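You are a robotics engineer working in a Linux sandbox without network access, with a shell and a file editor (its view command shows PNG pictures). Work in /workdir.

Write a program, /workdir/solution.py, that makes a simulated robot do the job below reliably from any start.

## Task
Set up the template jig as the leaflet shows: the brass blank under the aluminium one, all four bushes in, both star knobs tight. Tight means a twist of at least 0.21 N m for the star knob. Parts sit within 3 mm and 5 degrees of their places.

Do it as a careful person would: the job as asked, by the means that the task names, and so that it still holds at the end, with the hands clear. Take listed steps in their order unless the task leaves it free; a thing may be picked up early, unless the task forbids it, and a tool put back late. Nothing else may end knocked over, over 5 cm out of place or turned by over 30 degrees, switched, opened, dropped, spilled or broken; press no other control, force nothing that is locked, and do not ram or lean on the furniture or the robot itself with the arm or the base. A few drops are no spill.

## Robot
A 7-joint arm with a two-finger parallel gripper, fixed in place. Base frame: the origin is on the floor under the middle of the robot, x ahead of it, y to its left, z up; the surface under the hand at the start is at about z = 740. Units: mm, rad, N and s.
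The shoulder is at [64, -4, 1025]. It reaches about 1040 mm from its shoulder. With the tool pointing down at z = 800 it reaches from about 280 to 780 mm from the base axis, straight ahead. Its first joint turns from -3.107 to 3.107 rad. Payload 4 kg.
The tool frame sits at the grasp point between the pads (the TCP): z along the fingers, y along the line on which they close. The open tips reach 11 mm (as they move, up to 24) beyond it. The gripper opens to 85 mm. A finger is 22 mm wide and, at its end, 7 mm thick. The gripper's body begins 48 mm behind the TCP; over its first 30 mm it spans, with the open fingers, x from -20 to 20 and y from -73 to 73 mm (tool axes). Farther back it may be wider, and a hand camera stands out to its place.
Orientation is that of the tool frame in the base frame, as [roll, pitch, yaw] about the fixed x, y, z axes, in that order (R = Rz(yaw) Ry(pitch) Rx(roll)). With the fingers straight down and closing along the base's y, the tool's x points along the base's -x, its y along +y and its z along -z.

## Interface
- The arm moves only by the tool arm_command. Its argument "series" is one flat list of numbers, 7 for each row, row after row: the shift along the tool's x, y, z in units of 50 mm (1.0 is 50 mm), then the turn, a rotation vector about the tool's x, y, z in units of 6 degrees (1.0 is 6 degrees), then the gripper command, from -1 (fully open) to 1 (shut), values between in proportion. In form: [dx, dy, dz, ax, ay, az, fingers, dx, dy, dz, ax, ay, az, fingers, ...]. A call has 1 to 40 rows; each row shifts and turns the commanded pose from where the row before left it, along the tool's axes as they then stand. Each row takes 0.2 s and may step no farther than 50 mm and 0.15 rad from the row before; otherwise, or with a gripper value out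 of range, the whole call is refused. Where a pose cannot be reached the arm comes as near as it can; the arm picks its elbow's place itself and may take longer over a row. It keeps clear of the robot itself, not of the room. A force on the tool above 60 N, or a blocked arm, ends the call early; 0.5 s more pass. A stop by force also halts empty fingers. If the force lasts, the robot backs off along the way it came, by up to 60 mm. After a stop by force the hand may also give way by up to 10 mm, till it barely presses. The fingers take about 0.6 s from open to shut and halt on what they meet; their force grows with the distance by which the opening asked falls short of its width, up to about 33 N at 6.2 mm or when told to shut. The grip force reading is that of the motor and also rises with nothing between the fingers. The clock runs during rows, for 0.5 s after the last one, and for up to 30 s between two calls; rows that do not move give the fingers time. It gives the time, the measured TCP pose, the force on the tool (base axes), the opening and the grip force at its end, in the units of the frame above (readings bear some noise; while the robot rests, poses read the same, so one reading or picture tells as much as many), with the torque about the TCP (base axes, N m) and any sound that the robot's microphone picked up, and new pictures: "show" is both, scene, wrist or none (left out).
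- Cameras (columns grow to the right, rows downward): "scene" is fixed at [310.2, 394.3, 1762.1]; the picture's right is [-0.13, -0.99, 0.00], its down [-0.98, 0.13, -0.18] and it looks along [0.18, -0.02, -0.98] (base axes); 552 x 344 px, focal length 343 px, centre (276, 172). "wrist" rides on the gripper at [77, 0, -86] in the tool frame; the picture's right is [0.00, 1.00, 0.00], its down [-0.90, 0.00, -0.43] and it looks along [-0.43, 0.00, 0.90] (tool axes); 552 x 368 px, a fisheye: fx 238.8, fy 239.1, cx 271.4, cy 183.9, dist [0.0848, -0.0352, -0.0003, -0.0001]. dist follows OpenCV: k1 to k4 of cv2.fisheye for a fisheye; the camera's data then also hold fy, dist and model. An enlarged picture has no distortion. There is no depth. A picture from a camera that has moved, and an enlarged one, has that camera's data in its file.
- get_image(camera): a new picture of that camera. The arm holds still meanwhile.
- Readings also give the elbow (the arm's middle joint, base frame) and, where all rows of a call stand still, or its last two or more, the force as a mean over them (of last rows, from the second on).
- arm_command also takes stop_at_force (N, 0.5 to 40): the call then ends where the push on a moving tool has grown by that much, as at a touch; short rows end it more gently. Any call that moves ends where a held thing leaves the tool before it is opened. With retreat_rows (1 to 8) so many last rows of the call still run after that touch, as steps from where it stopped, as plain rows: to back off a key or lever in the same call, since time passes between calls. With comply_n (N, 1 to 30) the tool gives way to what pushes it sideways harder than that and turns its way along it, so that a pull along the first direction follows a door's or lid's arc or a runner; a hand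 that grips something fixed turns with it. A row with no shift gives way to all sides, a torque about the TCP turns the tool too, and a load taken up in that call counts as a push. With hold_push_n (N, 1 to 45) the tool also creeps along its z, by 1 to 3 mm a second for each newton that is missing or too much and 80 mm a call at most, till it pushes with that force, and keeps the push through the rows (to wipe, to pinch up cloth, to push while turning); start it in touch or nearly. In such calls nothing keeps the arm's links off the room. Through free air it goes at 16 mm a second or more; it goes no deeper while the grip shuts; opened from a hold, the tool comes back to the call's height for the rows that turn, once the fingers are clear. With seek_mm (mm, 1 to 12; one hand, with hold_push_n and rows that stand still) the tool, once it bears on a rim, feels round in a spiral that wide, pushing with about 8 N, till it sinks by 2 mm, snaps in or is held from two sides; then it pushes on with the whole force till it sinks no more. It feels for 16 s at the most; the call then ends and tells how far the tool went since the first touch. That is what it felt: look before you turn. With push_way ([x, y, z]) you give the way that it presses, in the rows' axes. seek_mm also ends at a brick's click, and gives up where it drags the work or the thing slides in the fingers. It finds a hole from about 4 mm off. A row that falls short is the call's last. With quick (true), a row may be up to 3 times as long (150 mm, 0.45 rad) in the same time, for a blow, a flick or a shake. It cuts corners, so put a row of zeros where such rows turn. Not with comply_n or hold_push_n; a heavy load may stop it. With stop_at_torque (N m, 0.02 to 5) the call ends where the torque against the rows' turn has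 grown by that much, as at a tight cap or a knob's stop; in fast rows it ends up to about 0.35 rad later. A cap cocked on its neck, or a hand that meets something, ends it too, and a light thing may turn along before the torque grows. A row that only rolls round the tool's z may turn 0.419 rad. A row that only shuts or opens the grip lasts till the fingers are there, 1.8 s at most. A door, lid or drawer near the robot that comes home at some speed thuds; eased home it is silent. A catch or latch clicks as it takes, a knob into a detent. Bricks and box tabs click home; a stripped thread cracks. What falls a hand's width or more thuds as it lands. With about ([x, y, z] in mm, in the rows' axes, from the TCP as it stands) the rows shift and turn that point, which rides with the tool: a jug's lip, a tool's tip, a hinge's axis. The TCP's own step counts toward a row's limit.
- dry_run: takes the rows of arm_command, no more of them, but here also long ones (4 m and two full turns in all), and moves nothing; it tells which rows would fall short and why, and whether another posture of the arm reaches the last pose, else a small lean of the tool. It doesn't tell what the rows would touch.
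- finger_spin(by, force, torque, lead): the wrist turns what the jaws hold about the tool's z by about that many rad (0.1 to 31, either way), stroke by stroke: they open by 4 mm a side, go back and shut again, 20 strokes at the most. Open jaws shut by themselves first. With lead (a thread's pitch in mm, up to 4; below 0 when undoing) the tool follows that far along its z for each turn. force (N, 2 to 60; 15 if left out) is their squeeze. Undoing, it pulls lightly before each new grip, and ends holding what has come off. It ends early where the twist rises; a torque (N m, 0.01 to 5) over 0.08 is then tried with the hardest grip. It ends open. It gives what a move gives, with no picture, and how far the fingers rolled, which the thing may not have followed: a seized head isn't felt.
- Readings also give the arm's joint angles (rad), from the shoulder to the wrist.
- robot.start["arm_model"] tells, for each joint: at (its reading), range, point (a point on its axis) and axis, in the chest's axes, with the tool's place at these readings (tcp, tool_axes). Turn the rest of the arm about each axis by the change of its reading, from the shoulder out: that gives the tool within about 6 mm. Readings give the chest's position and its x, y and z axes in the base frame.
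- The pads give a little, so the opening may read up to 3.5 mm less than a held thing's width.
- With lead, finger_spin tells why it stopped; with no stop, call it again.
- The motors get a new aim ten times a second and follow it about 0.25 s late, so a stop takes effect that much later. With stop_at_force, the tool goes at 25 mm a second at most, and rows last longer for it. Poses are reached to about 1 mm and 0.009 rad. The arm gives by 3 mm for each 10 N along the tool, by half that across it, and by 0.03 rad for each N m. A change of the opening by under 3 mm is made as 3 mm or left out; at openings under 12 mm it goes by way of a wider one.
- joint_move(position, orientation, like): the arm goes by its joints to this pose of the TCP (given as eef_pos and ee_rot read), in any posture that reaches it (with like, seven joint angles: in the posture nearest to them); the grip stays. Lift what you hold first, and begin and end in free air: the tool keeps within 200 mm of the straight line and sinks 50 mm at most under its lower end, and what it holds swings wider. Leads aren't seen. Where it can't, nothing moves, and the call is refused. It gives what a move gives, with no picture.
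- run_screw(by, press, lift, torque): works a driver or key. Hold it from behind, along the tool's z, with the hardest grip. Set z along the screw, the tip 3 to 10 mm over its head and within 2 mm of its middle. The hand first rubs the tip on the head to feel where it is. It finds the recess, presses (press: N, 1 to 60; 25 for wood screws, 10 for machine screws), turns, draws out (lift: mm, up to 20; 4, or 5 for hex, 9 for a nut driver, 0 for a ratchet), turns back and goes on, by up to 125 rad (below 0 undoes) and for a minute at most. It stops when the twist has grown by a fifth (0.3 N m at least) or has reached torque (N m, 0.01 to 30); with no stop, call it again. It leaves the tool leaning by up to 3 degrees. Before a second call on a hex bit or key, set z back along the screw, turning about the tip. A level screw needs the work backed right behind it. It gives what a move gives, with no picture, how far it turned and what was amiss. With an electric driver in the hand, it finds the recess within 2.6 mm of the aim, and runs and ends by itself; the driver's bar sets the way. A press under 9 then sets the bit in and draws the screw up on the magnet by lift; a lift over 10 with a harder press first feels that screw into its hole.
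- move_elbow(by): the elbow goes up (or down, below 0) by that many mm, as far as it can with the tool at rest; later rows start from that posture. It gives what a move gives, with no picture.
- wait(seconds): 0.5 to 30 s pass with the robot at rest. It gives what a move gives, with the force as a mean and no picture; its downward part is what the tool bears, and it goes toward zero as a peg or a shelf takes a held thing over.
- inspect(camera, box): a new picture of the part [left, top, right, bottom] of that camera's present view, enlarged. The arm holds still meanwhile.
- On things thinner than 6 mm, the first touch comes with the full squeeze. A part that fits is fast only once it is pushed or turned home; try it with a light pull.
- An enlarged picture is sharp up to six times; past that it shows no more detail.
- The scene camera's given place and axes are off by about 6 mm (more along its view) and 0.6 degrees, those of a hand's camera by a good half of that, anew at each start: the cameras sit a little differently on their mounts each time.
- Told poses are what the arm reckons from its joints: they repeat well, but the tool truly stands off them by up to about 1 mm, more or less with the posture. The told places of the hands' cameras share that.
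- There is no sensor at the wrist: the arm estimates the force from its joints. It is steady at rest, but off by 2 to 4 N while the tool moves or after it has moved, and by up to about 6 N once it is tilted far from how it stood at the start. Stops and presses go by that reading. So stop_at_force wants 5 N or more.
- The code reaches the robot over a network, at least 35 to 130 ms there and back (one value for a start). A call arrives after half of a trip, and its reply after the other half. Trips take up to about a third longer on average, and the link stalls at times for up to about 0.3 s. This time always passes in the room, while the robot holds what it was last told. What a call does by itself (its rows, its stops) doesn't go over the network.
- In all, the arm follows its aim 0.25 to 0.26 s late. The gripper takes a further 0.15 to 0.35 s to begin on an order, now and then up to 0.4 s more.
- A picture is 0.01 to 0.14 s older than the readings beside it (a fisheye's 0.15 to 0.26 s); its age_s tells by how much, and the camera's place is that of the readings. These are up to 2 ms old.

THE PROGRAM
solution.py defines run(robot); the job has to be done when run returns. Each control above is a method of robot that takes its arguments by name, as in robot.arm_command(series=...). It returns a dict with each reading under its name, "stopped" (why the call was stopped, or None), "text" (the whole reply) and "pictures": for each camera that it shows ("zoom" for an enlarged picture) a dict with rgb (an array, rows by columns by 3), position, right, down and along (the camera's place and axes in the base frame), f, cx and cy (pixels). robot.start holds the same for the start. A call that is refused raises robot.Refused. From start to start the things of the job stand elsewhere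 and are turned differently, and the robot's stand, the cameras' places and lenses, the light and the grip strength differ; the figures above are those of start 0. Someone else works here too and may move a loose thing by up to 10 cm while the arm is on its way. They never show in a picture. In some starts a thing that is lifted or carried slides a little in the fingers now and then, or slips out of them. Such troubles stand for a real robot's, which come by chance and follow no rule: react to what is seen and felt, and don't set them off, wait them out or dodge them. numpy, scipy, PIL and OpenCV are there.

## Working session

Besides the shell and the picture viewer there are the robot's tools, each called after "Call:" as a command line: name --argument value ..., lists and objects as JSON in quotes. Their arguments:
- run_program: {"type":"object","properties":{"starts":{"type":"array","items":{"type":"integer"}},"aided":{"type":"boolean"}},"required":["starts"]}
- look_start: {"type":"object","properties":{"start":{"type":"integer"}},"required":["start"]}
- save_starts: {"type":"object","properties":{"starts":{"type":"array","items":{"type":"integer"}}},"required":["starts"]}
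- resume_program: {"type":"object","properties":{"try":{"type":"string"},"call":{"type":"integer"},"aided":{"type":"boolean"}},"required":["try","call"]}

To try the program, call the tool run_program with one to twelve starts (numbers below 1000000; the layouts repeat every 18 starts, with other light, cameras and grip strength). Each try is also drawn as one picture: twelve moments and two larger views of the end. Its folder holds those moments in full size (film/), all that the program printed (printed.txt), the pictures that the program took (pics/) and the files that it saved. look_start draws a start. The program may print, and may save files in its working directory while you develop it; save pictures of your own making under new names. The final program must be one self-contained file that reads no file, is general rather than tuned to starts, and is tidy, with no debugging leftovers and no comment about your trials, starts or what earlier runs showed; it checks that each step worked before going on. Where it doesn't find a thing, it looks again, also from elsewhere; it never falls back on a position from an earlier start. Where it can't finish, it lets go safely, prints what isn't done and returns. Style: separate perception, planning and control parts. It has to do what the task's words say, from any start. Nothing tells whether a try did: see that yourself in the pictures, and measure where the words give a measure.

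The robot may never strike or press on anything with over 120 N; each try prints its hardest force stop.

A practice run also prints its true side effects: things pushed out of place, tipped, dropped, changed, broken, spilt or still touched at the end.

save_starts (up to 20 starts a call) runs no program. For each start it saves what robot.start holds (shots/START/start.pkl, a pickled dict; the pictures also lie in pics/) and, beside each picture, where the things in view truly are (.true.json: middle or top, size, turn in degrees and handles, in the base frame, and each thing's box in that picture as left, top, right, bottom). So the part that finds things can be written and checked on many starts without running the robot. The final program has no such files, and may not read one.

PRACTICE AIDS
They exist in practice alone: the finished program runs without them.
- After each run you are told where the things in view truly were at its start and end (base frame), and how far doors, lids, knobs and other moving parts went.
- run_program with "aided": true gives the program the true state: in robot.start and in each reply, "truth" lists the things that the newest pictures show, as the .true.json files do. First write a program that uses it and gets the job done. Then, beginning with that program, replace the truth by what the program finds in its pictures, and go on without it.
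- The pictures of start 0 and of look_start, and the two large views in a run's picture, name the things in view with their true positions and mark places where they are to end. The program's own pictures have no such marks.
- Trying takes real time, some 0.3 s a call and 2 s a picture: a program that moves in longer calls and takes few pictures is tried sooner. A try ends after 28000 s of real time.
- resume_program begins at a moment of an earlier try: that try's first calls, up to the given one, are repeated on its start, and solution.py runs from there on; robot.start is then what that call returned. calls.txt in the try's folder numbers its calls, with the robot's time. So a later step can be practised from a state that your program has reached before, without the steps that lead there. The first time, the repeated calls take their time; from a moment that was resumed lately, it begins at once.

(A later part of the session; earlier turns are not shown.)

```bash
cd /workdir && cat src/1_models.py
```

```text
"""Sets up the template jig as its leaflet shows.

  geometry    poses, and the solids that everything is built from
  models      the parts of the kit, their seats on the base, and the hand
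  perception  finds parts by their edges in the pictures, and maps the bench
  planning    chooses grasps, viewpoints and routes that are in reach and clear
  control     moves the arm, and checks each step of the job

Units are mm, rad and N. A pose is a 4 x 4 matrix, in the robot's base frame unless told otherwise.
"""
from dataclasses import dataclass
from functools import cached_property, lru_cache
from itertools import product

import cv2
import numpy as np
from numpy.linalg import inv, norm
from scipy.optimize import least_squares
from scipy.spatial.transform import Rotation


class Setback(Exception):
    """A step did not work, but may if it is tried afresh."""


class Unfinished(Exception):
    """The job cannot go on."""


# ======================================================================================== geometry

UP = np.array([0.0, 0.0, 1.0])


def pose(at=(0, 0, 0), turn=(0, 0, 0)):
    """The pose at a point, turned by a rotation vector."""
    matrix = np.eye(4)
    matrix[:3, :3] = cv2.Rodrigues(np.array(turn, float))[0]
    matrix[:3, 3] = at
    return matrix


def rolled(angle):
    return pose(turn=(angle, 0, 0))


def pitched(angle):
    return pose(turn=(0, angle, 0))


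def yawed(angle):
    return pose(turn=(0, 0, angle))


def raised(poses, height):
    return pose((0, 0, height)) @ poses


def carry(poses, points):
    """Points of a frame as seen from outside it; takes one pose or a stack of them."""
    moved = np.asarray(points) @ poses[..., :3, :3].swapaxes(-1, -2)
    return moved + (poses[:3, 3] if poses.ndim == 2 else poses[:, None, :3, 3])


def turn_of(matrix):
    return Rotation.from_matrix(matrix[..., :3, :3]).as_rotvec()


def heading_of(poses):
    return np.arctan2(poses[..., 1, 0], poses[..., 0, 0])


def nudged(start, by, axes):
    """A pose shifted and turned by six numbers, along and about the axes of another frame."""
    return axes @ pose(by[:3], by[3:6]) @ inv(axes) @ start


def wrap(angle):
    return (angle + np.pi) % (2 * np.pi) - np.pi


class Prism:
    """An upright block with rounded corners, given by its half sizes."""
    SKIN = 0.15  # a line of sight may graze it this deeply

    def __init__(self, half_x, half_y, low, high, corner=0.0, x=0.0, y=0.0):
        self.half = np.array([half_x, half_y, (high - low) / 2])
        self.centre = np.array([x, y, (low + high) / 2])
        self.low, self.high, self.corner = low, high, corner

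    def distance(self, xy):
        """How far points, given from the centre, lie outside the outline."""
        over = np.abs(xy) - self.half[:2] + self.corner
        return norm(np.maximum(over, 0), axis=-1) + np.minimum(over.max(-1), 0) - self.corner

    def contour(self, angles):
        ways = np.stack([np.cos(angles), np.sin(angles)], 1)
        return np.sign(ways) * (self.half[:2] - self.corner) + self.corner * ways

    def rim(self, z, spacing=None):
        """Points and tangents spread evenly round the outline, at a height."""
        loop = self.contour((np.arange(241) + 0.5) * np.pi / 120)
        run = np.r_[0, np.cumsum(norm(np.diff(loop, axis=0), axis=1))]
        count = int(np.ceil(run[-1] / spacing if spacing else 5 * np.sqrt(run[-1])))

        def along(offset):
            at = ((np.arange(count) + 0.5) * run[-1] / count + offset) % run[-1]
            return np.stack([np.interp(at, run, loop[:, 0]) + self.centre[0],
                             np.interp(at, run, loop[:, 1]) + self.centre[1], np.full(count, z)], 1)

        tangents = along(0.2) - along(-0.2)
        return along(0), tangents / norm(tangents, axis=1, keepdims=True)

    def flanks(self, eye):
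        """Points on the two lines where a cylinder's side turns away from the eye."""
        away = eye[:2] - self.centre[:2]
        if self.corner < self.half[0] or norm(away) <= self.corner:
            return np.zeros((0, 3))
        angles = np.arctan2(away[1], away[0]) + np.array([-1, 1]) * np.arccos(self.corner / norm(away))
        heights = np.arange(self.low + 1.5, self.high - 1, 2.0)
        feet = self.contour(angles) + self.centre[:2]
        return np.array([[*foot, z] for foot in feet for z in heights]).reshape(-1, 3)

    def hides(self, points, eye):
        """Whether the block lies between each point and the eye."""
        start, way = points - self.centre, eye - points + 1e-9
        first, second = (self.SKIN - self.half - start) / way, (self.half - self.SKIN - start) / way
        enter = np.maximum(np.minimum(first, second).max(1), 0)
        leave = np.minimum(np.maximum(first, second).min(1), 1)
        hidden = enter < leave
        if hidden.any():
            steps = np.linspace(enter[hidden], leave[hidden], 9)[..., None]
            hidden[hidden] = self.distance(start[hidden, :2] + steps * way[hidden, :2]).min(0) < -self.SKIN
        return hidden

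    def shell(self, spacing):
        """Points all over the block's sides and through the middle of its ends."""
        heights = np.linspace(self.low, self.high, int(np.ceil(2 * self.half[2] / spacing)) + 1)
        ends = [self.centre + [0, 0, side * self.half[2]] for side in (-1, 1)]
        corners = self.contour(np.pi * np.array([0.25, 0.75, 1.25, 1.75])) + self.centre[:2]
        return np.vstack([self.rim(z, spacing)[0] for z in heights] + ends
                         + [[*corner, z] for corner in corners for z in heights])


class Star(Prism):
    """An upright block with six lobes, from its radius along x and its radius along y."""

    def __init__(self, radius_x, radius_y, low, high, x=0.0, y=0.0):
        outer = max(radius_x, radius_y)
        super().__init__(outer, outer, low, high, 0.0, x, y)
        self.mean, self.wave = (radius_x + radius_y) / 2, (radius_x - radius_y) / 2

    def radius(self, angles):
        return self.mean + self.wave * np.cos(6 * angles)

    def distance(self, xy):
        return norm(xy, axis=-1) - self.radius(np.arctan2(xy[..., 1], xy[..., 0]))

    def contour(self, angles):
        return self.radius(angles)[:, None] * np.stack([np.cos(angles), np.sin(angles)], 1)


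def cylinder(radius, low, high, x=0.0, y=0.0):
    return Prism(radius, radius, low, high, radius, x, y)


# ========================================================================================== models

@dataclass(frozen=True, eq=False)
class Grip:
    """A pair of opposite faces to hold a part by."""
    width: float
    frame: np.ndarray  # midway between the faces, with y across them
    half_x: float      # half the size of the faces; nought where the pads meet a round side
    half_z: float
    cost: float


def by_sides(width, low, high, half_length=0.0, heading=0.0, cost=0.0):
    return Grip(width, pose((0, 0, (low + high) / 2), (0, 0, heading)), half_length, (high - low) / 2, cost)


def by_ends(height, half_x, half_y):
    """The last resort for a part that lies toppled against something."""
    return Grip(height, pose((0, 0, height / 2), (-np.pi / 2, 0, 0)), half_x, half_y, 5)


@dataclass(eq=False)
class Shape:
    """A kind of thing. Its frame lies in the middle of its underside, with z up as it is fitted."""
    name: str
    prisms: list          # the bulkiest comes first
    holes: tuple = ()
    colour: str = None
    turns: int = 1        # how many turns about z look alike
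    flips: bool = False   # whether it looks alike upside down
    tilts: tuple = ()     # the degrees by which it can lie toppled
    grips: tuple = ()
    drop: float = 0.0     # how far it may slide into its seat by its own weight
    sure: float = 0.5     # the score from which it counts as seen

    @cached_property
    def height(self):
        return max(prism.high for prism in self.prisms)

    @cached_property
    def rims(self):
        rims = [block.rim(z) for block in (*self.prisms, *self.holes) for z in (block.low, block.high)]
        return np.vstack([points for points, _ in rims]), np.vstack([tangents for _, tangents in rims])

    @cached_property
    def radius(self):
        return norm(self.rims[0][:, :2], axis=1).max()

    @cached_property
    def span(self):
        """How far it reaches from its middle."""
        return norm(self.rims[0] - UP * self.height / 2, axis=1).max()

    @cached_property
    def shell(self):
        return np.vstack([prism.shell(8) for prism in self.prisms])

    @cached_property
    def symmetries(self):
        sides = [np.eye(4)] + [pose((0, 0, self.height), (np.pi, 0, 0))] * self.flips
        return np.array([side @ yawed(2 * np.pi * i / self.turns) for side in sides for i in range(self.turns)])

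    def rest(self, tilt):
        """The pose in which it lies on the plane z = 0, tilted by some degrees, over the origin."""
        lying = rolled(np.radians(tilt)) @ pose((0, 0, -self.height / 2))
        return raised(lying, -carry(lying, self.rims[0])[:, 2].min())

    def hides(self, points, eye):
        return np.any([prism.hides(points, eye) for prism in self.prisms], axis=0)

    def edges(self, eye):
        """Points and tangents of the edges that show from a point in the shape's frame."""
        flanks = np.vstack([prism.flanks(eye) for prism in self.prisms])
        points = np.vstack([self.rims[0], flanks])
        tangents = np.vstack([self.rims[1], np.tile(UP, (len(flanks), 1))])
        shown = ~self.hides(points, eye)
        return points[shown], tangents[shown]


@dataclass(eq=False)
class Thing:
    shape: Shape
    pose: np.ndarray
    score: float = 0.0  # the share of its edges that the pictures bear out

    @property
    def middle(self):
        return carry(self.pose, UP * self.shape.height / 2)

    @property
    def tilt(self):
        upness = np.clip(self.pose[2, 2], -1, 1)
        return np.arccos(abs(upness) if self.shape.flips else upness)

    @property
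    def outline(self):
        return carry(self.pose, self.shape.rims[0])

    @property
    def seen(self):
        return self.score > self.shape.sure

    def nearest(self, goal):
        """Of the poses that look alike, the one that is turned least from a goal."""
        alike = self.pose @ self.shape.symmetries
        return alike[norm(turn_of(inv(goal) @ alike), axis=1).argmin()]

    def hides(self, points, eye):
        inward = inv(self.pose)
        return self.shape.hides(carry(inward, points), carry(inward, eye))


ROUND = 24  # the turns in which a round part is offered to the planner
SIDES = (1, -1)
PIN_X, STUD_X, PEG_X, SOCKET_X = 53.0, 100.0, 126.0, 22.0
STUD_TOP, PEG_TOP, BATTEN_HEIGHT, PIN_FOOT = 62.7, 50.6, 12.0, 4.5


def plate(name, colour, thickness, bores=()):
    holes = [cylinder(radius, 0, thickness, side * x) for x, radius in ((PIN_X, 5.45), *bores) for side in SIDES]
    return Shape(name, [Prism(75, 28, 0, thickness, 4)], holes, colour, turns=2, flips=True,
                 grips=[by_sides(56, 0, thickness, 71)], drop=7, sure=0.65)


def bush(name, colour, head, shank, bore):
    prisms = [cylinder(head, 8, 17.4), cylinder(head - 0.6, 12, 18), cylinder(shank, 1, 8), cylinder(shank - 1, 0, 4)]
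    return Shape(name, prisms, [cylinder(bore, 0, 18)], colour, turns=ROUND, tilts=(66, 90, 180),
                 grips=[by_sides(2 * head, 8, 18), by_ends(18, 3, 3)], drop=3)


BASE = Shape(
    'base',
    [Prism(145, 45, 0, 16)]
    + [cylinder(radius, 16, top, side * x) for side in SIDES
       for x, radius, top in ((STUD_X, 4, STUD_TOP - 1), (STUD_X, 3, STUD_TOP),
                              (PEG_X, 3, PEG_TOP - 1.2), (PEG_X, 1.8, PEG_TOP))]
    + [Star(5.33, 6.0, 16, 16.8, x * 132.2, y * 33.1) for x, y in product(SIDES, SIDES)],
    [cylinder(5.25, PIN_FOOT, 16, side * PIN_X) for side in SIDES], turns=2)
HOLDER = Shape('pin holder', [Prism(39, 15.5, 0, 20)], [cylinder(5.8, 4, 20, side * SOCKET_X) for side in SIDES],
               'wood', turns=2, sure=0.4)
BATTENS = Shape('battens', [Prism(5, 39, 0, BATTEN_HEIGHT, x=side * 37.5) for side in SIDES])  # under each plate
PIN = Shape('locating pin', [cylinder(5, 1.5, 43.5), cylinder(3.5, 0, 45)], turns=ROUND, flips=True,
            tilts=(90,), grips=[by_sides(10, 21, 45), by_ends(45, 3, 3)], drop=3, sure=0.45)
BOARD = plate('backing board', 'wood', 6)
BRASS_BLANK = plate('brass blank', 'brass', 3)
ALUMINIUM_BLANK = plate('aluminium blank', 'grey', 3)
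TEMPLATE = plate('drill template', 'red', 8, ((34, 6.85), (11, 5.0)))
PLATES = (BOARD, BRASS_BLANK, ALUMINIUM_BLANK, TEMPLATE)
LARGE_BUSH = bush('large bush', 'grey', 9.5, 6.5, 3.4)
SMALL_BUSH = bush('small bush', None, 8.0, 4.7, 1.95)
THUMB_NUT = Shape('thumb nut', [cylinder(9, 2.6, 11.8), cylinder(8.5, 6, 12.5)], [cylinder(2.85, 0, 12.5)],
                  'brass', turns=ROUND)  # of another kit, and much like a bush
SPACER = Shape('heel spacer', [cylinder(11, 0, 20)], [cylinder(3.4, 0, 20)], 'blue', turns=ROUND, flips=True,
               tilts=(90,), grips=[by_sides(22, 0, 20), by_ends(20, 8, 8)], drop=6)
CLAMP = Shape('strap clamp', [Prism(37, 11, 0, 10, 3)], [cylinder(4.73, 0, 10), cylinder(3.7, 0, 10, 26)], 'grey',
              flips=True, tilts=(90,), drop=4,
              grips=[by_sides(22, 0, 10, 30), by_sides(22, 0, 10, 30, np.pi), by_ends(10, 30, 11),
                     by_sides(74, 0, 10, 7, np.pi / 2, 2), by_sides(74, 0, 10, 7, -np.pi / 2, 2)])
KNOB = Shape('star knob', [Star(16.3, 12.2, 18, 28.7), cylinder(8, 0, 18)], (), 'grey',
             turns=6, tilts=(69, 90, 180), drop=3,
             grips=[by_sides(29.4, 17, 29, 8), by_sides(32.6, 17, 29, 0, np.pi / 2, 3), by_ends(28.7, 6, 6)])


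@dataclass(frozen=True)
class Seat:
    """Where a part belongs, in the base's frame."""
    shape: Shape
    x: float
    z: float
    yaw: float = 0.0

    @property
    def pose(self):
        return pose((self.x, 0, self.z), (0, 0, self.yaw))


KNOB_TRAVEL = 7.7  # from where a knob rests on the end of the thread down to the clamp
SEATS = (  # in the leaflet's order
    *(Seat(PIN, side * PIN_X, PIN_FOOT) for side in SIDES),
    Seat(BOARD, 0, 16),
    Seat(BRASS_BLANK, 0, 22),
    Seat(ALUMINIUM_BLANK, 0, 25),
    Seat(TEMPLATE, 0, 28),
    *(Seat(SMALL_BUSH, side * 11, 28) for side in SIDES),
    *(Seat(LARGE_BUSH, side * 34, 28) for side in SIDES),
    *(Seat(SPACER, side * PEG_X, 16) for side in SIDES),
    *(Seat(CLAMP, side * STUD_X, 36, np.arccos(side)) for side in SIDES),
    *(Seat(KNOB, side * STUD_X, 46 + KNOB_TRAVEL) for side in SIDES),
)

FULL_OPENING = 85.0
PAD_HALF = 11.0


def finger_tip(opening):
    """How far the fingers reach beyond the TCP: they swing on links, and so advance as they shut."""
    return np.sqrt(57.15 ** 2 - (opening / 2 - 5.1) ** 2) - 32.2


def finger_prisms(opening, play=0.0):
    """Pads, finger backs and knuckles in the tool frame, swept over some more opening on each side."""
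    tip = finger_tip(opening)
    return [Prism(half_x, (thick + play) / 2, tip - back, tip - front, y=side * (opening + thick + play) / 2)
            for half_x, thick, front, back in ((PAD_HALF, 7, 0, 37), (9, 14, 7, 37), (20, 28, 37, 65))
            for side in SIDES]


PALM = Prism(20, 73, -100, -42)
WRIST = [cylinder(52, -360, -92),                 # the wrist itself
         Prism(26, 23, -130, -78, x=81),          # the camera
         Prism(32, 56, -170, -129, 20, x=60),     # the vision module
         Prism(16, 24, -135, -78, x=-43)]         # the cable box


def hand_at(tool, opening):
    """What the wrist camera sees of the hand."""
    return Thing(Shape('hand', finger_prisms(opening) + [PALM]), tool)
```

```bash
cd /workdir && cat src/2_perception.py
```

```text
# ====================================================================================== perception

ON_LEVEL = np.array([6, 6, 0.3, 0.002, 0.002, 0.1])  # how far off a thing may be that stands on a known level
ANYHOW = np.array([6, 6, 5, 0.2, 0.2, 0.2])
VIEW_ERROR = np.array([1, 1, 1, 0.002, 0.002, 0.002])  # by how much two views of the same thing may disagree
SHARP = 0.12  # the contrast from which a line is an edge, not grain
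FINE = (1.2, 0.7, 0.4, 0.25)  # the distances, in mm, within which edges are matched, pass by pass


def camera_pose(picture):
    axes = np.stack([picture['right'], picture['down'], picture['along']], 1)
    return pose(picture['position'], turn_of(axes))


def lens(picture, points):
    """The pixels at which points of the camera's frame appear."""
    depth = np.maximum(points[..., 2:], 1.0)
    slope = points[..., :2] / depth
    if 'dist' in picture:
        spread = np.maximum(norm(slope, axis=-1, keepdims=True), 1e-9)
        angle = np.arctan(spread)
        slope = slope / spread * angle * np.polyval([*picture['dist'][::-1], 1], angle ** 2)
    return slope * [picture['f'], picture.get('fy', picture['f'])] + [picture['cx'], picture['cy']]


def sample(image, pixels):
    pixels = pixels.astype(np.float32)
    return cv2.remap(image, pixels[..., 0], pixels[..., 1], cv2.INTER_LINEAR)


def tint(rgb):
    """Redness and blueness on a log scale, where a colour cast is a mere offset."""
    red, green, blue = np.moveaxis(np.log(rgb + 8.0), -1, 0)
    return np.stack([red - green, blue - green], -1)


class EdgeMap:
    """The edges of an image: their energy, and their direction as a doubled angle, which ignores polarity."""

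    def __init__(self, rgb, valid):
        image = cv2.GaussianBlur(np.sqrt(rgb.astype(np.float32) + 10), (0, 0), 0.8)
        across, down = (cv2.Sobel(image, cv2.CV_32F, *order, scale=1 / 8) for order in ((1, 0), (0, 1)))
        self.tensor = np.stack([(across ** 2 - down ** 2).sum(2), (2 * across * down).sum(2),
                                (across ** 2 + down ** 2).sum(2)], -1)
        self.tensor *= valid[..., None]
        energy = self.tensor[..., 2]
        self.grain = 5 * float(np.median(energy[energy > 0])) + 1e-3 if energy.any() else 1.0
        around = (energy + cv2.GaussianBlur(energy, (0, 0), 2)) / 2 + self.grain
        self.field = self.tensor[..., :2] / around[..., None]


def doubled(normals):
    return np.stack([normals[:, 0] ** 2 - normals[:, 1] ** 2, 2 * normals[:, 0] * normals[:, 1]], 1)


class View:
    """A picture, with the pose of what carries the camera and the camera's mount on that."""

    def __init__(self, picture, carrier, mount, blockers=(), heeded=None):
        self.picture, self.carrier, self.mount, self.blockers = picture, carrier, mount, list(blockers)
        self.rgb = picture['rgb']
        self.heeded = np.ones(self.rgb.shape[:2], np.uint8) if heeded is None else heeded

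    @property
    def camera(self):
        return self.carrier @ self.mount

    @property
    def eye(self):
        return self.camera[:3, 3]

    @cached_property
    def edge_map(self):
        return EdgeMap(self.rgb, self.heeded)

    def project(self, points):
        return lens(self.picture, carry(inv(self.camera), points))

    def scale(self, point):
        """Pixels to the mm at a point."""
        return self.picture['f'] / max(carry(inv(self.camera), point)[2], 50)

    def shows(self, points, others=()):
        pixels = self.project(points)
        shown = np.all((pixels > 3) & (pixels < np.array(self.rgb.shape[1::-1]) - 4), axis=1)
        for thing in (*self.blockers, *others):
            shown[shown] = ~thing.hides(points[shown], self.eye)
        return shown

    def from_above(self, frame, half, step):
        """The picture laid on a frame's xy plane, with y along the rows; and where that is valid."""
        line = np.arange(-half, half + step / 2, step)
        grid = carry(frame, np.stack(np.broadcast_arrays(line[None, :], line[:, None], 0.0), -1).reshape(-1, 3))
        grid = grid.reshape(len(line), len(line), 3)
        blur = 0.35 * step * self.scale(frame[:3, 3])
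        pixels = self.project(grid)
        image = sample(cv2.GaussianBlur(self.rgb, (0, 0), blur) if blur > 0.6 else self.rgb, pixels)
        coarse = grid[::4, ::4]
        valid = self.shows(coarse.reshape(-1, 3)).reshape(coarse.shape[:2]).astype(np.uint8)
        valid = cv2.erode(np.kron(valid, np.ones((4, 4), np.uint8)), np.ones((11, 11), np.uint8))
        return image, valid[:len(line), :len(line)] * sample(self.heeded, pixels) > 0

    def beyond(self, things, frame, ignored):
        """An enlarged view without what known things account for, and without some cells of a bench map.

        Of broad things only the edges are left out, since a part may lie on top of them.
        """
        corners = np.float32(list(product((-40, 40), repeat=2))) + carry(inv(frame), self.eye)[:2]
        to_picture = cv2.findHomography(corners + BenchMap.HALF,
                                        self.project(carry(frame, np.c_[corners, np.zeros(4)])))[0]
        heeded = 1 - cv2.warpPerspective(ignored.astype(np.uint8), to_picture, self.rgb.shape[1::-1])
        for thing in (*things, *self.blockers):
            width = int(self.scale(thing.middle) * (10 if thing.shape is BATTENS else 3)) + 2
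            for block in (*thing.shape.prisms, *thing.shape.holes):
                rims = carry(thing.pose, [block.rim(z, 2)[0] for z in (block.low, block.high)])
                if carry(inv(self.camera), rims)[..., 2].min() > 25:
                    rims = np.rint(self.project(rims)).astype(np.int32)
                    hull = cv2.convexHull(np.vstack(rims))
                    cv2.polylines(heeded, [*rims, hull], True, 0, width)
                    if block.half[:2].min() < 12 or thing in self.blockers:
                        cv2.fillConvexPoly(heeded, hull, 0)
        return View(self.picture, self.carrier, self.mount, self.blockers, heeded)

    def on_level(self, pixel, level):
        """The point at a height that a pixel of an enlarged picture shows."""
        slope = (np.asarray(pixel) - [self.picture['cx'], self.picture['cy']]) / self.picture['f']
        ray = self.camera[:3, :3] @ [*slope, 1]
        return self.eye + ray * (level - self.eye[2]) / ray[2]

    def tint_of(self, thing):
        bulk = thing.shape.prisms[0]
        outline = self.project(carry(thing.pose, np.vstack([bulk.rim(z)[0] for z in (bulk.low, bulk.high)])))
        inside = np.zeros(self.rgb.shape[:2], np.uint8)
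        cv2.fillConvexPoly(inside, cv2.convexHull(np.clip(outline, -5000, 5000).astype(np.int32)), 1)
        return np.median(tint(self.rgb[inside > 0]), axis=0) if inside.any() else np.full(2, np.nan)

    @cached_property
    def table_tint(self):
        """The table is the bluest of the large areas in view."""
        tints = tint(cv2.blur(self.rgb, (5, 5))[::4, ::4]).reshape(-1, 2)
        blueness = tints[:, 1] - tints[:, 0]
        return np.median(tints[np.abs(blueness - np.percentile(blueness, 85)) < 0.05], axis=0)


class Trace:
    """The edges of a thing that a view should show."""

    def __init__(self, view, thing, others=()):
        points, tangents = thing.shape.edges(carry(inv(thing.pose), view.eye))
        shown = view.shows(carry(thing.pose, points), others)
        self.view, self.points, self.tangents = view, points[shown], tangents[shown]
        self.share = shown.mean()
        self.scale = view.scale(thing.middle)
        self.worth = max(thing.shape.radius, thing.shape.height) / 2  # so many independent points; neighbours err alike

    def pixels(self, seen_at):
        """The edge points' pixels, with the thing at a pose in the camera's frame."""
        return lens(self.view.picture, carry(seen_at, self.points))

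    def normals(self, seen_at):
        way = lens(self.view.picture, carry(seen_at, self.points + 0.01 * self.tangents)) - self.pixels(seen_at)
        return way[:, ::-1] * [-1, 1] / np.maximum(norm(way, axis=1, keepdims=True), 1e-9)

    def best_shift(self, seen_at, reach):
        """The shift in the picture, of so many mm at the most, that lays the edges best on the picture's."""
        step = max(1.0, reach * self.scale / 20)
        line = np.arange(-20, 21) * step
        shifts = np.stack(np.meshgrid(line, line), -1).reshape(-1, 2)
        shifts = shifts[norm(shifts, axis=1) <= reach * self.scale]
        field = cv2.GaussianBlur(self.view.edge_map.field, (0, 0), max(0.7 * step, 0.3 * self.scale))
        found = sample(field, self.pixels(seen_at)[:, None] + shifts)
        return shifts[np.argmax(np.einsum('psk,pk->s', found, doubled(self.normals(seen_at))))]

    def match(self, seen_at, within):
        """For each edge point: how far along its normal the picture's edge lies, and how surely."""
        width = max(within * self.scale, 0.9)
        offsets = np.arange(-np.ceil(5 * width), np.ceil(5 * width) + 1) / 2
        normals, edges = self.normals(seen_at), self.view.edge_map
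        line = self.pixels(seen_at)[:, None] + offsets[:, None] * normals[:, None]
        sideways = normals[:, None, ::-1] * [-1, 1] * min(0.3 * self.scale, 2)
        tensor = sum(sample(edges.tensor, line + side * sideways) for side in (-1, 0, 1)) / 3
        lined_up = np.einsum('pok,pk->po', tensor[..., :2], doubled(normals))
        strength = cv2.GaussianBlur(np.sqrt(np.maximum(2 * lined_up - tensor[..., 2], 0)), (5, 1), 1.0)
        before, here, after = strength[:, :-2], strength[:, 1:-1], strength[:, 2:]
        places = offsets[1:-1] + 0.25 * (before - after) / np.minimum(before - 2 * here + after, -1e-9)
        peaks = (here >= before) & (here > after)
        merit = peaks * here / (here + np.sqrt(edges.grain)) * np.exp(-0.5 * (places / width) ** 2)
        best = (np.arange(len(merit)), merit.argmax(1))
        return np.where(peaks, places, 0)[best], merit[best]


def align(traces, seen_at, spread, reach=0.0, passes=FINE):
    """Finds the numbers that lay the traces on their pictures, and the score there.

    seen_at(numbers, trace) gives the traced thing's pose in the camera's frame. The numbers are
    expected within about `spread` of nought, and the edges within `reach` of where they are drawn.
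    """
    traces = [trace for trace in traces if len(trace.points) >= 12]
    numbers = np.zeros(len(spread))
    if not traces:
        return numbers, 0.0

    def improve(findings):
        stiffness, pull = np.eye(len(spread)), -numbers / spread
        for trace, (offsets, weights) in zip(traces, findings):
            pixels, normals = trace.pixels(seen_at(numbers, trace)), trace.normals(seen_at(numbers, trace))
            slopes = np.stack([((trace.pixels(seen_at(numbers + nudge, trace)) - pixels) * normals).sum(1)
                               for nudge in np.diag(spread) / 100], 1) * 100
            weights = weights * trace.worth / max(len(offsets), 60) / max(0.12 * trace.scale, 0.4) ** 2
            stiffness += slopes.T @ (slopes * weights[:, None])
            pull += slopes.T @ (offsets * weights)
        return numbers + spread * np.linalg.solve(stiffness, pull)

    if reach:
        drawn = [seen_at(numbers, trace) for trace in traces]
        numbers = improve([(trace.normals(at) @ trace.best_shift(at, reach), np.ones(len(trace.points)))
                           for trace, at in zip(traces, drawn)])
    for within in np.repeat(passes, 2):
        numbers = improve([trace.match(seen_at(numbers, trace), within) for trace in traces])
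    merits = [trace.match(seen_at(numbers, trace), 0.35)[1].mean() * min(1, 2.5 * trace.share) for trace in traces]
    return numbers, float(np.mean(merits))


def refine(views, thing, spread=ON_LEVEL, reach=0.0, others=(), axes=np.eye(4), passes=FINE):
    """The thing where the views show it. The spread is along and about the given axes, through its middle."""
    pivot = pose(thing.middle, turn_of(axes))
    numbers, score = align([Trace(view, thing, others) for view in views],
                           lambda by, trace: inv(trace.view.camera) @ nudged(thing.pose, by, pivot),
                           np.asarray(spread, float), reach, passes)
    return Thing(thing.shape, nudged(thing.pose, numbers, pivot), score)


def stencil(cells, normals, half):
    """An image of edge points, given in cells from its middle, for matching with an EdgeMap's field."""
    cells = np.clip(np.rint(cells).astype(int) + half, 0, 2 * half)
    image = np.zeros((2 * half + 1, 2 * half + 1, 2), np.float32)
    np.add.at(image, (cells[:, 1], cells[:, 0]), doubled(normals) / len(cells))
    return image


def propose(view, shape, spot, radius, count, step=None):
    """The likeliest places of a shape that stands upright at the spot's height, within a square round the spot."""
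    step = step or (1.0 if shape.radius < 40 else 2.0)
    level, half, reach = shape.prisms[0].high, int(shape.radius / step) + 2, int(np.ceil(radius / step))
    points, tangents = shape.edges(UP * 1e5)
    top = np.abs(points[:, 2] - level) < 2
    count_of_turns = 1 if shape.turns == ROUND else int(2 * np.pi / shape.turns * shape.radius / (2.5 * step)) + 1
    turns = [yawed(2 * np.pi / shape.turns * i / count_of_turns) for i in range(count_of_turns)]
    field = EdgeMap(*view.from_above(pose(spot + UP * level), (reach + half) * step, step)).field
    scores = np.array([cv2.matchTemplate(field, stencil(carry(turn, points[top])[:, :2] / step,
                                                        carry(turn @ yawed(np.pi / 2), tangents[top]), half),
                                         cv2.TM_CCORR) for turn in turns])
    best, found = scores.max(0), []
    for _ in range(count):
        _, score, _, (column, row) = cv2.minMaxLoc(best)
        place = pose(spot + step * np.array([column - reach, row - reach, 0]))
        found.append(Thing(shape, place @ turns[scores[:, row, column].argmax()], score))
        cv2.circle(best, (column, row), int(shape.prisms[0].half[:2].min() / step), -1.0, -1)
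    return found


@lru_cache(maxsize=None)
def attitudes(shape):
    """Poses about the shape's middle that cover every way in which it may come to rest."""
    headings = np.arange(0, np.pi if shape.turns == 2 else 2 * np.pi, min(5 / shape.span, 0.3))
    if shape.turns > 2:
        pitches, rolls = [0], range(0, 91 if shape.flips else 181, 15)
    else:
        pitches, rolls = range(-20, 21, 10), [*range(-45, 46, 15), *[-70, 70, 90] * bool(shape.tilts)]
    spins = (0, 20, 40) if shape is KNOB else [0]
    return [yawed(heading) @ pitched(pitch) @ rolled(roll) @ yawed(spin) @ pose(-UP * shape.height / 2)
            for heading, (pitch, roll, spin) in product(headings, np.radians(list(product(pitches, rolls, spins))))
            if shape.turns < ROUND or roll % np.pi or not heading]


def glimpse(views, shape, spot, reach):
    """For each attitude of a shape, the place near a spot at which the views show it best; the likeliest first."""
    step = max(shape.span / 30, 1.0)
    line = np.arange(-reach, reach + 1, step)
    places = spot + np.stack(np.meshgrid(line, line, line), -1).reshape(-1, 3)
    half, leeway = int(1.2 * shape.span / step), int(1.8 * reach / step)
    crops = []
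    for view in views:
        cell, middle, size = step * view.scale(spot), view.project(spot), 2 * (half + leeway) + 1
        pixels = middle + cell * (np.moveaxis(np.mgrid[:size, :size][::-1], 0, -1) - half - leeway)
        coarse = sample(cv2.GaussianBlur(view.rgb, (0, 0), 0.35 * cell), pixels)
        field = cv2.GaussianBlur(EdgeMap(coarse, sample(view.heeded, pixels)).field, (0, 0), 0.7)
        shifts = np.clip(np.rint((view.project(places) - middle) / cell).astype(int) + leeway, 0, 2 * leeway)
        crops.append((view, cell, middle, field, shifts @ [1, 2 * leeway + 1]))
    found = []
    for attitude in attitudes(shape):
        thing, scores = Thing(shape, pose(spot) @ attitude), 0
        for view, cell, middle, field, shifts in crops:
            points, tangents = shape.edges(carry(inv(thing.pose), view.eye))
            start, ahead = (view.project(carry(thing.pose, at)) for at in (points, points + 0.01 * tangents))
            normals = (ahead - start)[:, ::-1] * [-1, 1] / (norm(ahead - start, axis=1, keepdims=True) + 1e-9)
            fit = cv2.matchTemplate(field, stencil((start - middle) / cell, normals, half), cv2.TM_CCORR)
            scores = scores + fit.ravel()[shifts] / len(views)
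        found.append(Thing(shape, pose(places[scores.argmax()]) @ attitude, scores.max()))
    return sorted(found, key=lambda thing: -thing.score)


def novelties(view, shape, spot, count):
    """The points, at the spot's height, round which a view shows the most edges within a shape's size."""
    scale, image = view.scale(spot), np.sqrt(view.rgb.astype(np.float32) + 10)
    sharp = norm(cv2.GaussianBlur(image, (0, 0), 1) - cv2.GaussianBlur(image, (0, 0), 2), axis=2)  # shadows are soft
    strength = np.clip(sharp / SHARP - 1, 0, 1) * view.heeded
    size = int((shape.span + 5) * scale)
    dome = np.maximum(1 - (np.hypot(*np.mgrid[-size:size + 1, -size:size + 1]) / size) ** 4, 0)
    length = cv2.filter2D(strength, -1, dome, borderType=cv2.BORDER_CONSTANT) / (3 * scale)  # of edge, in mm
    found = []
    while len(found) < count and length.max() > 0.6 * shape.span:
        pixel = cv2.minMaxLoc(length)[3]
        found.append(view.on_level(pixel, spot[2]))
        cv2.circle(length, pixel, int(1.5 * size), 0.0, -1)
    return found


def has_colour(view, thing):
    """Whether a thing's colour, measured against the table's, suits its shape."""
    red, blue = view.tint_of(thing) - view.table_tint
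    return {None: True,
            'wood': red > 0.2 and blue < -0.22 and red > -0.62 * blue,
            'brass': blue < -0.35 and red < -0.62 * blue,
            'red': red > 0.55 and red > -1.8 * blue,
            'grey': red < 0.35 and -0.35 < blue < 0.2,
            'blue': blue > 0.12}[thing.shape.colour]


def borne_out(views, thing, others):
    """A thing's score in views that may disagree a little."""
    return np.mean([refine([view], thing, VIEW_ERROR, 0, others).score for view in views])


def identify(views, fresh_views, shape, spot, hints, others):
    """The poses in which close views may show a shape near a spot.

    A pose has to explain edges of the fresh views, which leave out what is known, unless it grew out of a hint.
    """
    def fitted(guess, reach=0):
        return refine(views, guess, ANYHOW, reach, others, passes=(3, 2, *FINE))

    found = sorted(map(fitted, glimpse(fresh_views, shape, spot, 18 + shape.span / 4)[:240]),
                   key=lambda thing: -thing.score)
    found = [thing for thing in found if refine(fresh_views, thing, passes=()).score > 0.1][:12]
    hinted = [fitted(Thing(shape, hint), reach) for hint in hints for reach in (0, 8)]
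    found += [thing for thing in hinted if not any(reaches_into(thing, other) for other in others)]
    verdict = all if shape.colour == 'grey' else any  # glare makes anything look grey
    return [thing for thing in found if verdict(has_colour(view, thing) for view in views)]


def detect(view, shape, spot, radius):
    """The things of a shape that a view shows standing upright at the spot's height, round the spot."""
    found = [refine([view], guess, ON_LEVEL, 3) for guess in propose(view, shape, spot, radius, 4)
             if guess.score > 0.2 and has_colour(view, guess)]
    return [thing for thing in found if thing.seen]


def in_fingers(view, expected):
    """A held part, given in the tool's frame, where it shows. It may have slid down, or been knocked askew."""
    thing = Thing(expected.shape, view.carrier @ expected.pose)
    across = view.carrier[:3, 1]
    jaws = pose(thing.middle, UP * np.arctan2(-across[0], across[1]))

    def fit(slide, pitch, spread, reach, doubt):
        start = Thing(thing.shape, nudged(thing.pose, [0, 0, -slide, 0, np.radians(pitch), 0], jaws))
        found = refine([view], start, spread, reach, axes=jaws)
        return found.score - doubt, found

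    findings = [fit(0, 0, [0.6, 0.6, 0.5, 0.003, 0.005, 0.003], 2, 0)]
    findings += [fit(slide, 0, [0.4, 0.6, 2, 0.003, 0.005, 0.003], 2, 0.03) for slide in np.arange(2, 22, 2.5)]
    if max(merit for merit, _ in findings) < 0.6:
        findings += [fit(slide, pitch, [5, 0.6, 5, 0.01, 0.1, 0.01], 10, 0.08)
                     for slide in (0, 6) for pitch in (0, 6, -6, 14, -14, 25, -25)]
    _, best = max(findings, key=lambda finding: finding[0])
    return Thing(expected.shape, inv(view.carrier) @ best.pose, best.score)


def fits(part, goal):
    """Whether a part stands at a goal, with some margin to what the job allows."""
    error = inv(goal) @ part.nearest(goal)
    shift = part.middle - carry(goal, UP * part.shape.height / 2)
    turn = turn_of(error)[:2 if part.shape.turns > 2 else 3]  # round parts and knobs may stand turned anyhow
    return norm(shift[:2]) < 2 and abs(shift[2]) < 2.2 and norm(turn) < np.radians(4.5)


def reaches_into(one, other, roughly=False):
    """Whether the middle of one thing's bulk lies within another's."""
    bulk = other.shape.prisms[0]
    inside = carry(inv(other.pose) @ one.pose, one.shape.prisms[0].centre) - bulk.centre
    return bulk.distance(inside[:2]) < 3 * roughly and abs(inside[2]) < bulk.half[2] + roughly * one.shape.height / 5


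def distinct(sightings, known=()):
    """The best sighting of each thing, leaving out what is known already.

    Glare bleaches brass, but nothing tints aluminium: a blank that looks yellow in any view is the brass one.
    """
    kept = []
    for thing in sorted(sightings, key=lambda thing: -thing.score - 0.2 * (thing.shape is BRASS_BLANK)):
        if not any(reaches_into(thing, other, True) or reaches_into(other, thing, True) for other in (*known, *kept)):
            kept.append(thing)
    return kept


def calibrate(views, base):
    """The wrist camera's true mount and the base's pose, from views of the base from many sides."""
    mount = views[0].mount
    loose = np.array([6, 6, 6, 0.008, 0.008, 0.02])
    seen = {view: inv(view.camera) @ refine([view], base, loose, 14, passes=(3, 2, *FINE)).pose for view in views}
    spread = np.array([8, 8, 8, 0.002, 0.002, 0.03, 4, 4, 4, 0.01, 0.01, 0.01])

    def placed(by):
        return base.pose @ pose(by[:3], by[3:6]), mount @ pose(by[6:9], by[9:])

    def misfit(by):
        at, mounted = placed(by)
        errors = [inv(at) @ view.carrier @ mounted @ seen[view] for view in views]
        return np.concatenate([np.r_[error[:3, 3], 100 * turn_of(error)] for error in errors] + [by / spread / 3])

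    start = least_squares(misfit, np.zeros(12), loss='soft_l1', f_scale=0.5, x_scale=spread).x

    def seen_at(by, trace):
        at, mounted = placed(start + by)
        return inv(trace.view.carrier @ mounted) @ at

    numbers, score = align([Trace(view, base) for view in views], seen_at, spread, passes=(1.0, 0.7, 0.5))
    at, mounted = placed(start + numbers)
    return mounted, Thing(BASE, pose(at[:3, 3], UP * heading_of(at)), score)


def disc(radius):
    return cv2.getStructuringElement(cv2.MORPH_ELLIPSE, (2 * radius + 1, 2 * radius + 1))


def grown(mask, cells):
    return cv2.distanceTransform((~mask).astype(np.uint8), cv2.DIST_L2, 5) <= cells


class BenchMap:
    """Where bare table has been seen, on a grid in the base's frame; y points away from the robot."""
    HALF, STEP = 640, 2

    def __init__(self, frame):
        self.frame = frame
        self.bare = np.zeros((2 * self.HALF // self.STEP + 1,) * 2, bool)

    def add(self, view):
        image, valid = view.from_above(self.frame, self.HALF, self.STEP)
        off = tint(cv2.blur(image, (3, 3))) - view.table_tint
        self.bare |= valid & (np.abs(off[..., 1] - off[..., 0]) < 0.095)

    @property
    def table(self):
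        """The one connected stretch of bare table."""
        solid = cv2.morphologyEx(self.bare.astype(np.uint8), cv2.MORPH_OPEN, disc(2))
        _, labels, stats, _ = cv2.connectedComponentsWithStats(solid)
        return labels == 1 + np.argmax(stats[1:, cv2.CC_STAT_AREA])

    @property
    def walls(self):
        """All that is too broad to be a part and may be tall: the walls, the leaflets, and what is unseen."""
        table = self.table
        low = ~grown(~grown(table, 55 / self.STEP), 55 / self.STEP) | table
        before_table = (np.cumsum(low, axis=0) == 0) & low.any(0)
        return grown(grown(~(low | before_table), 16 / self.STEP) & ~(table | before_table), 6 / self.STEP)
```

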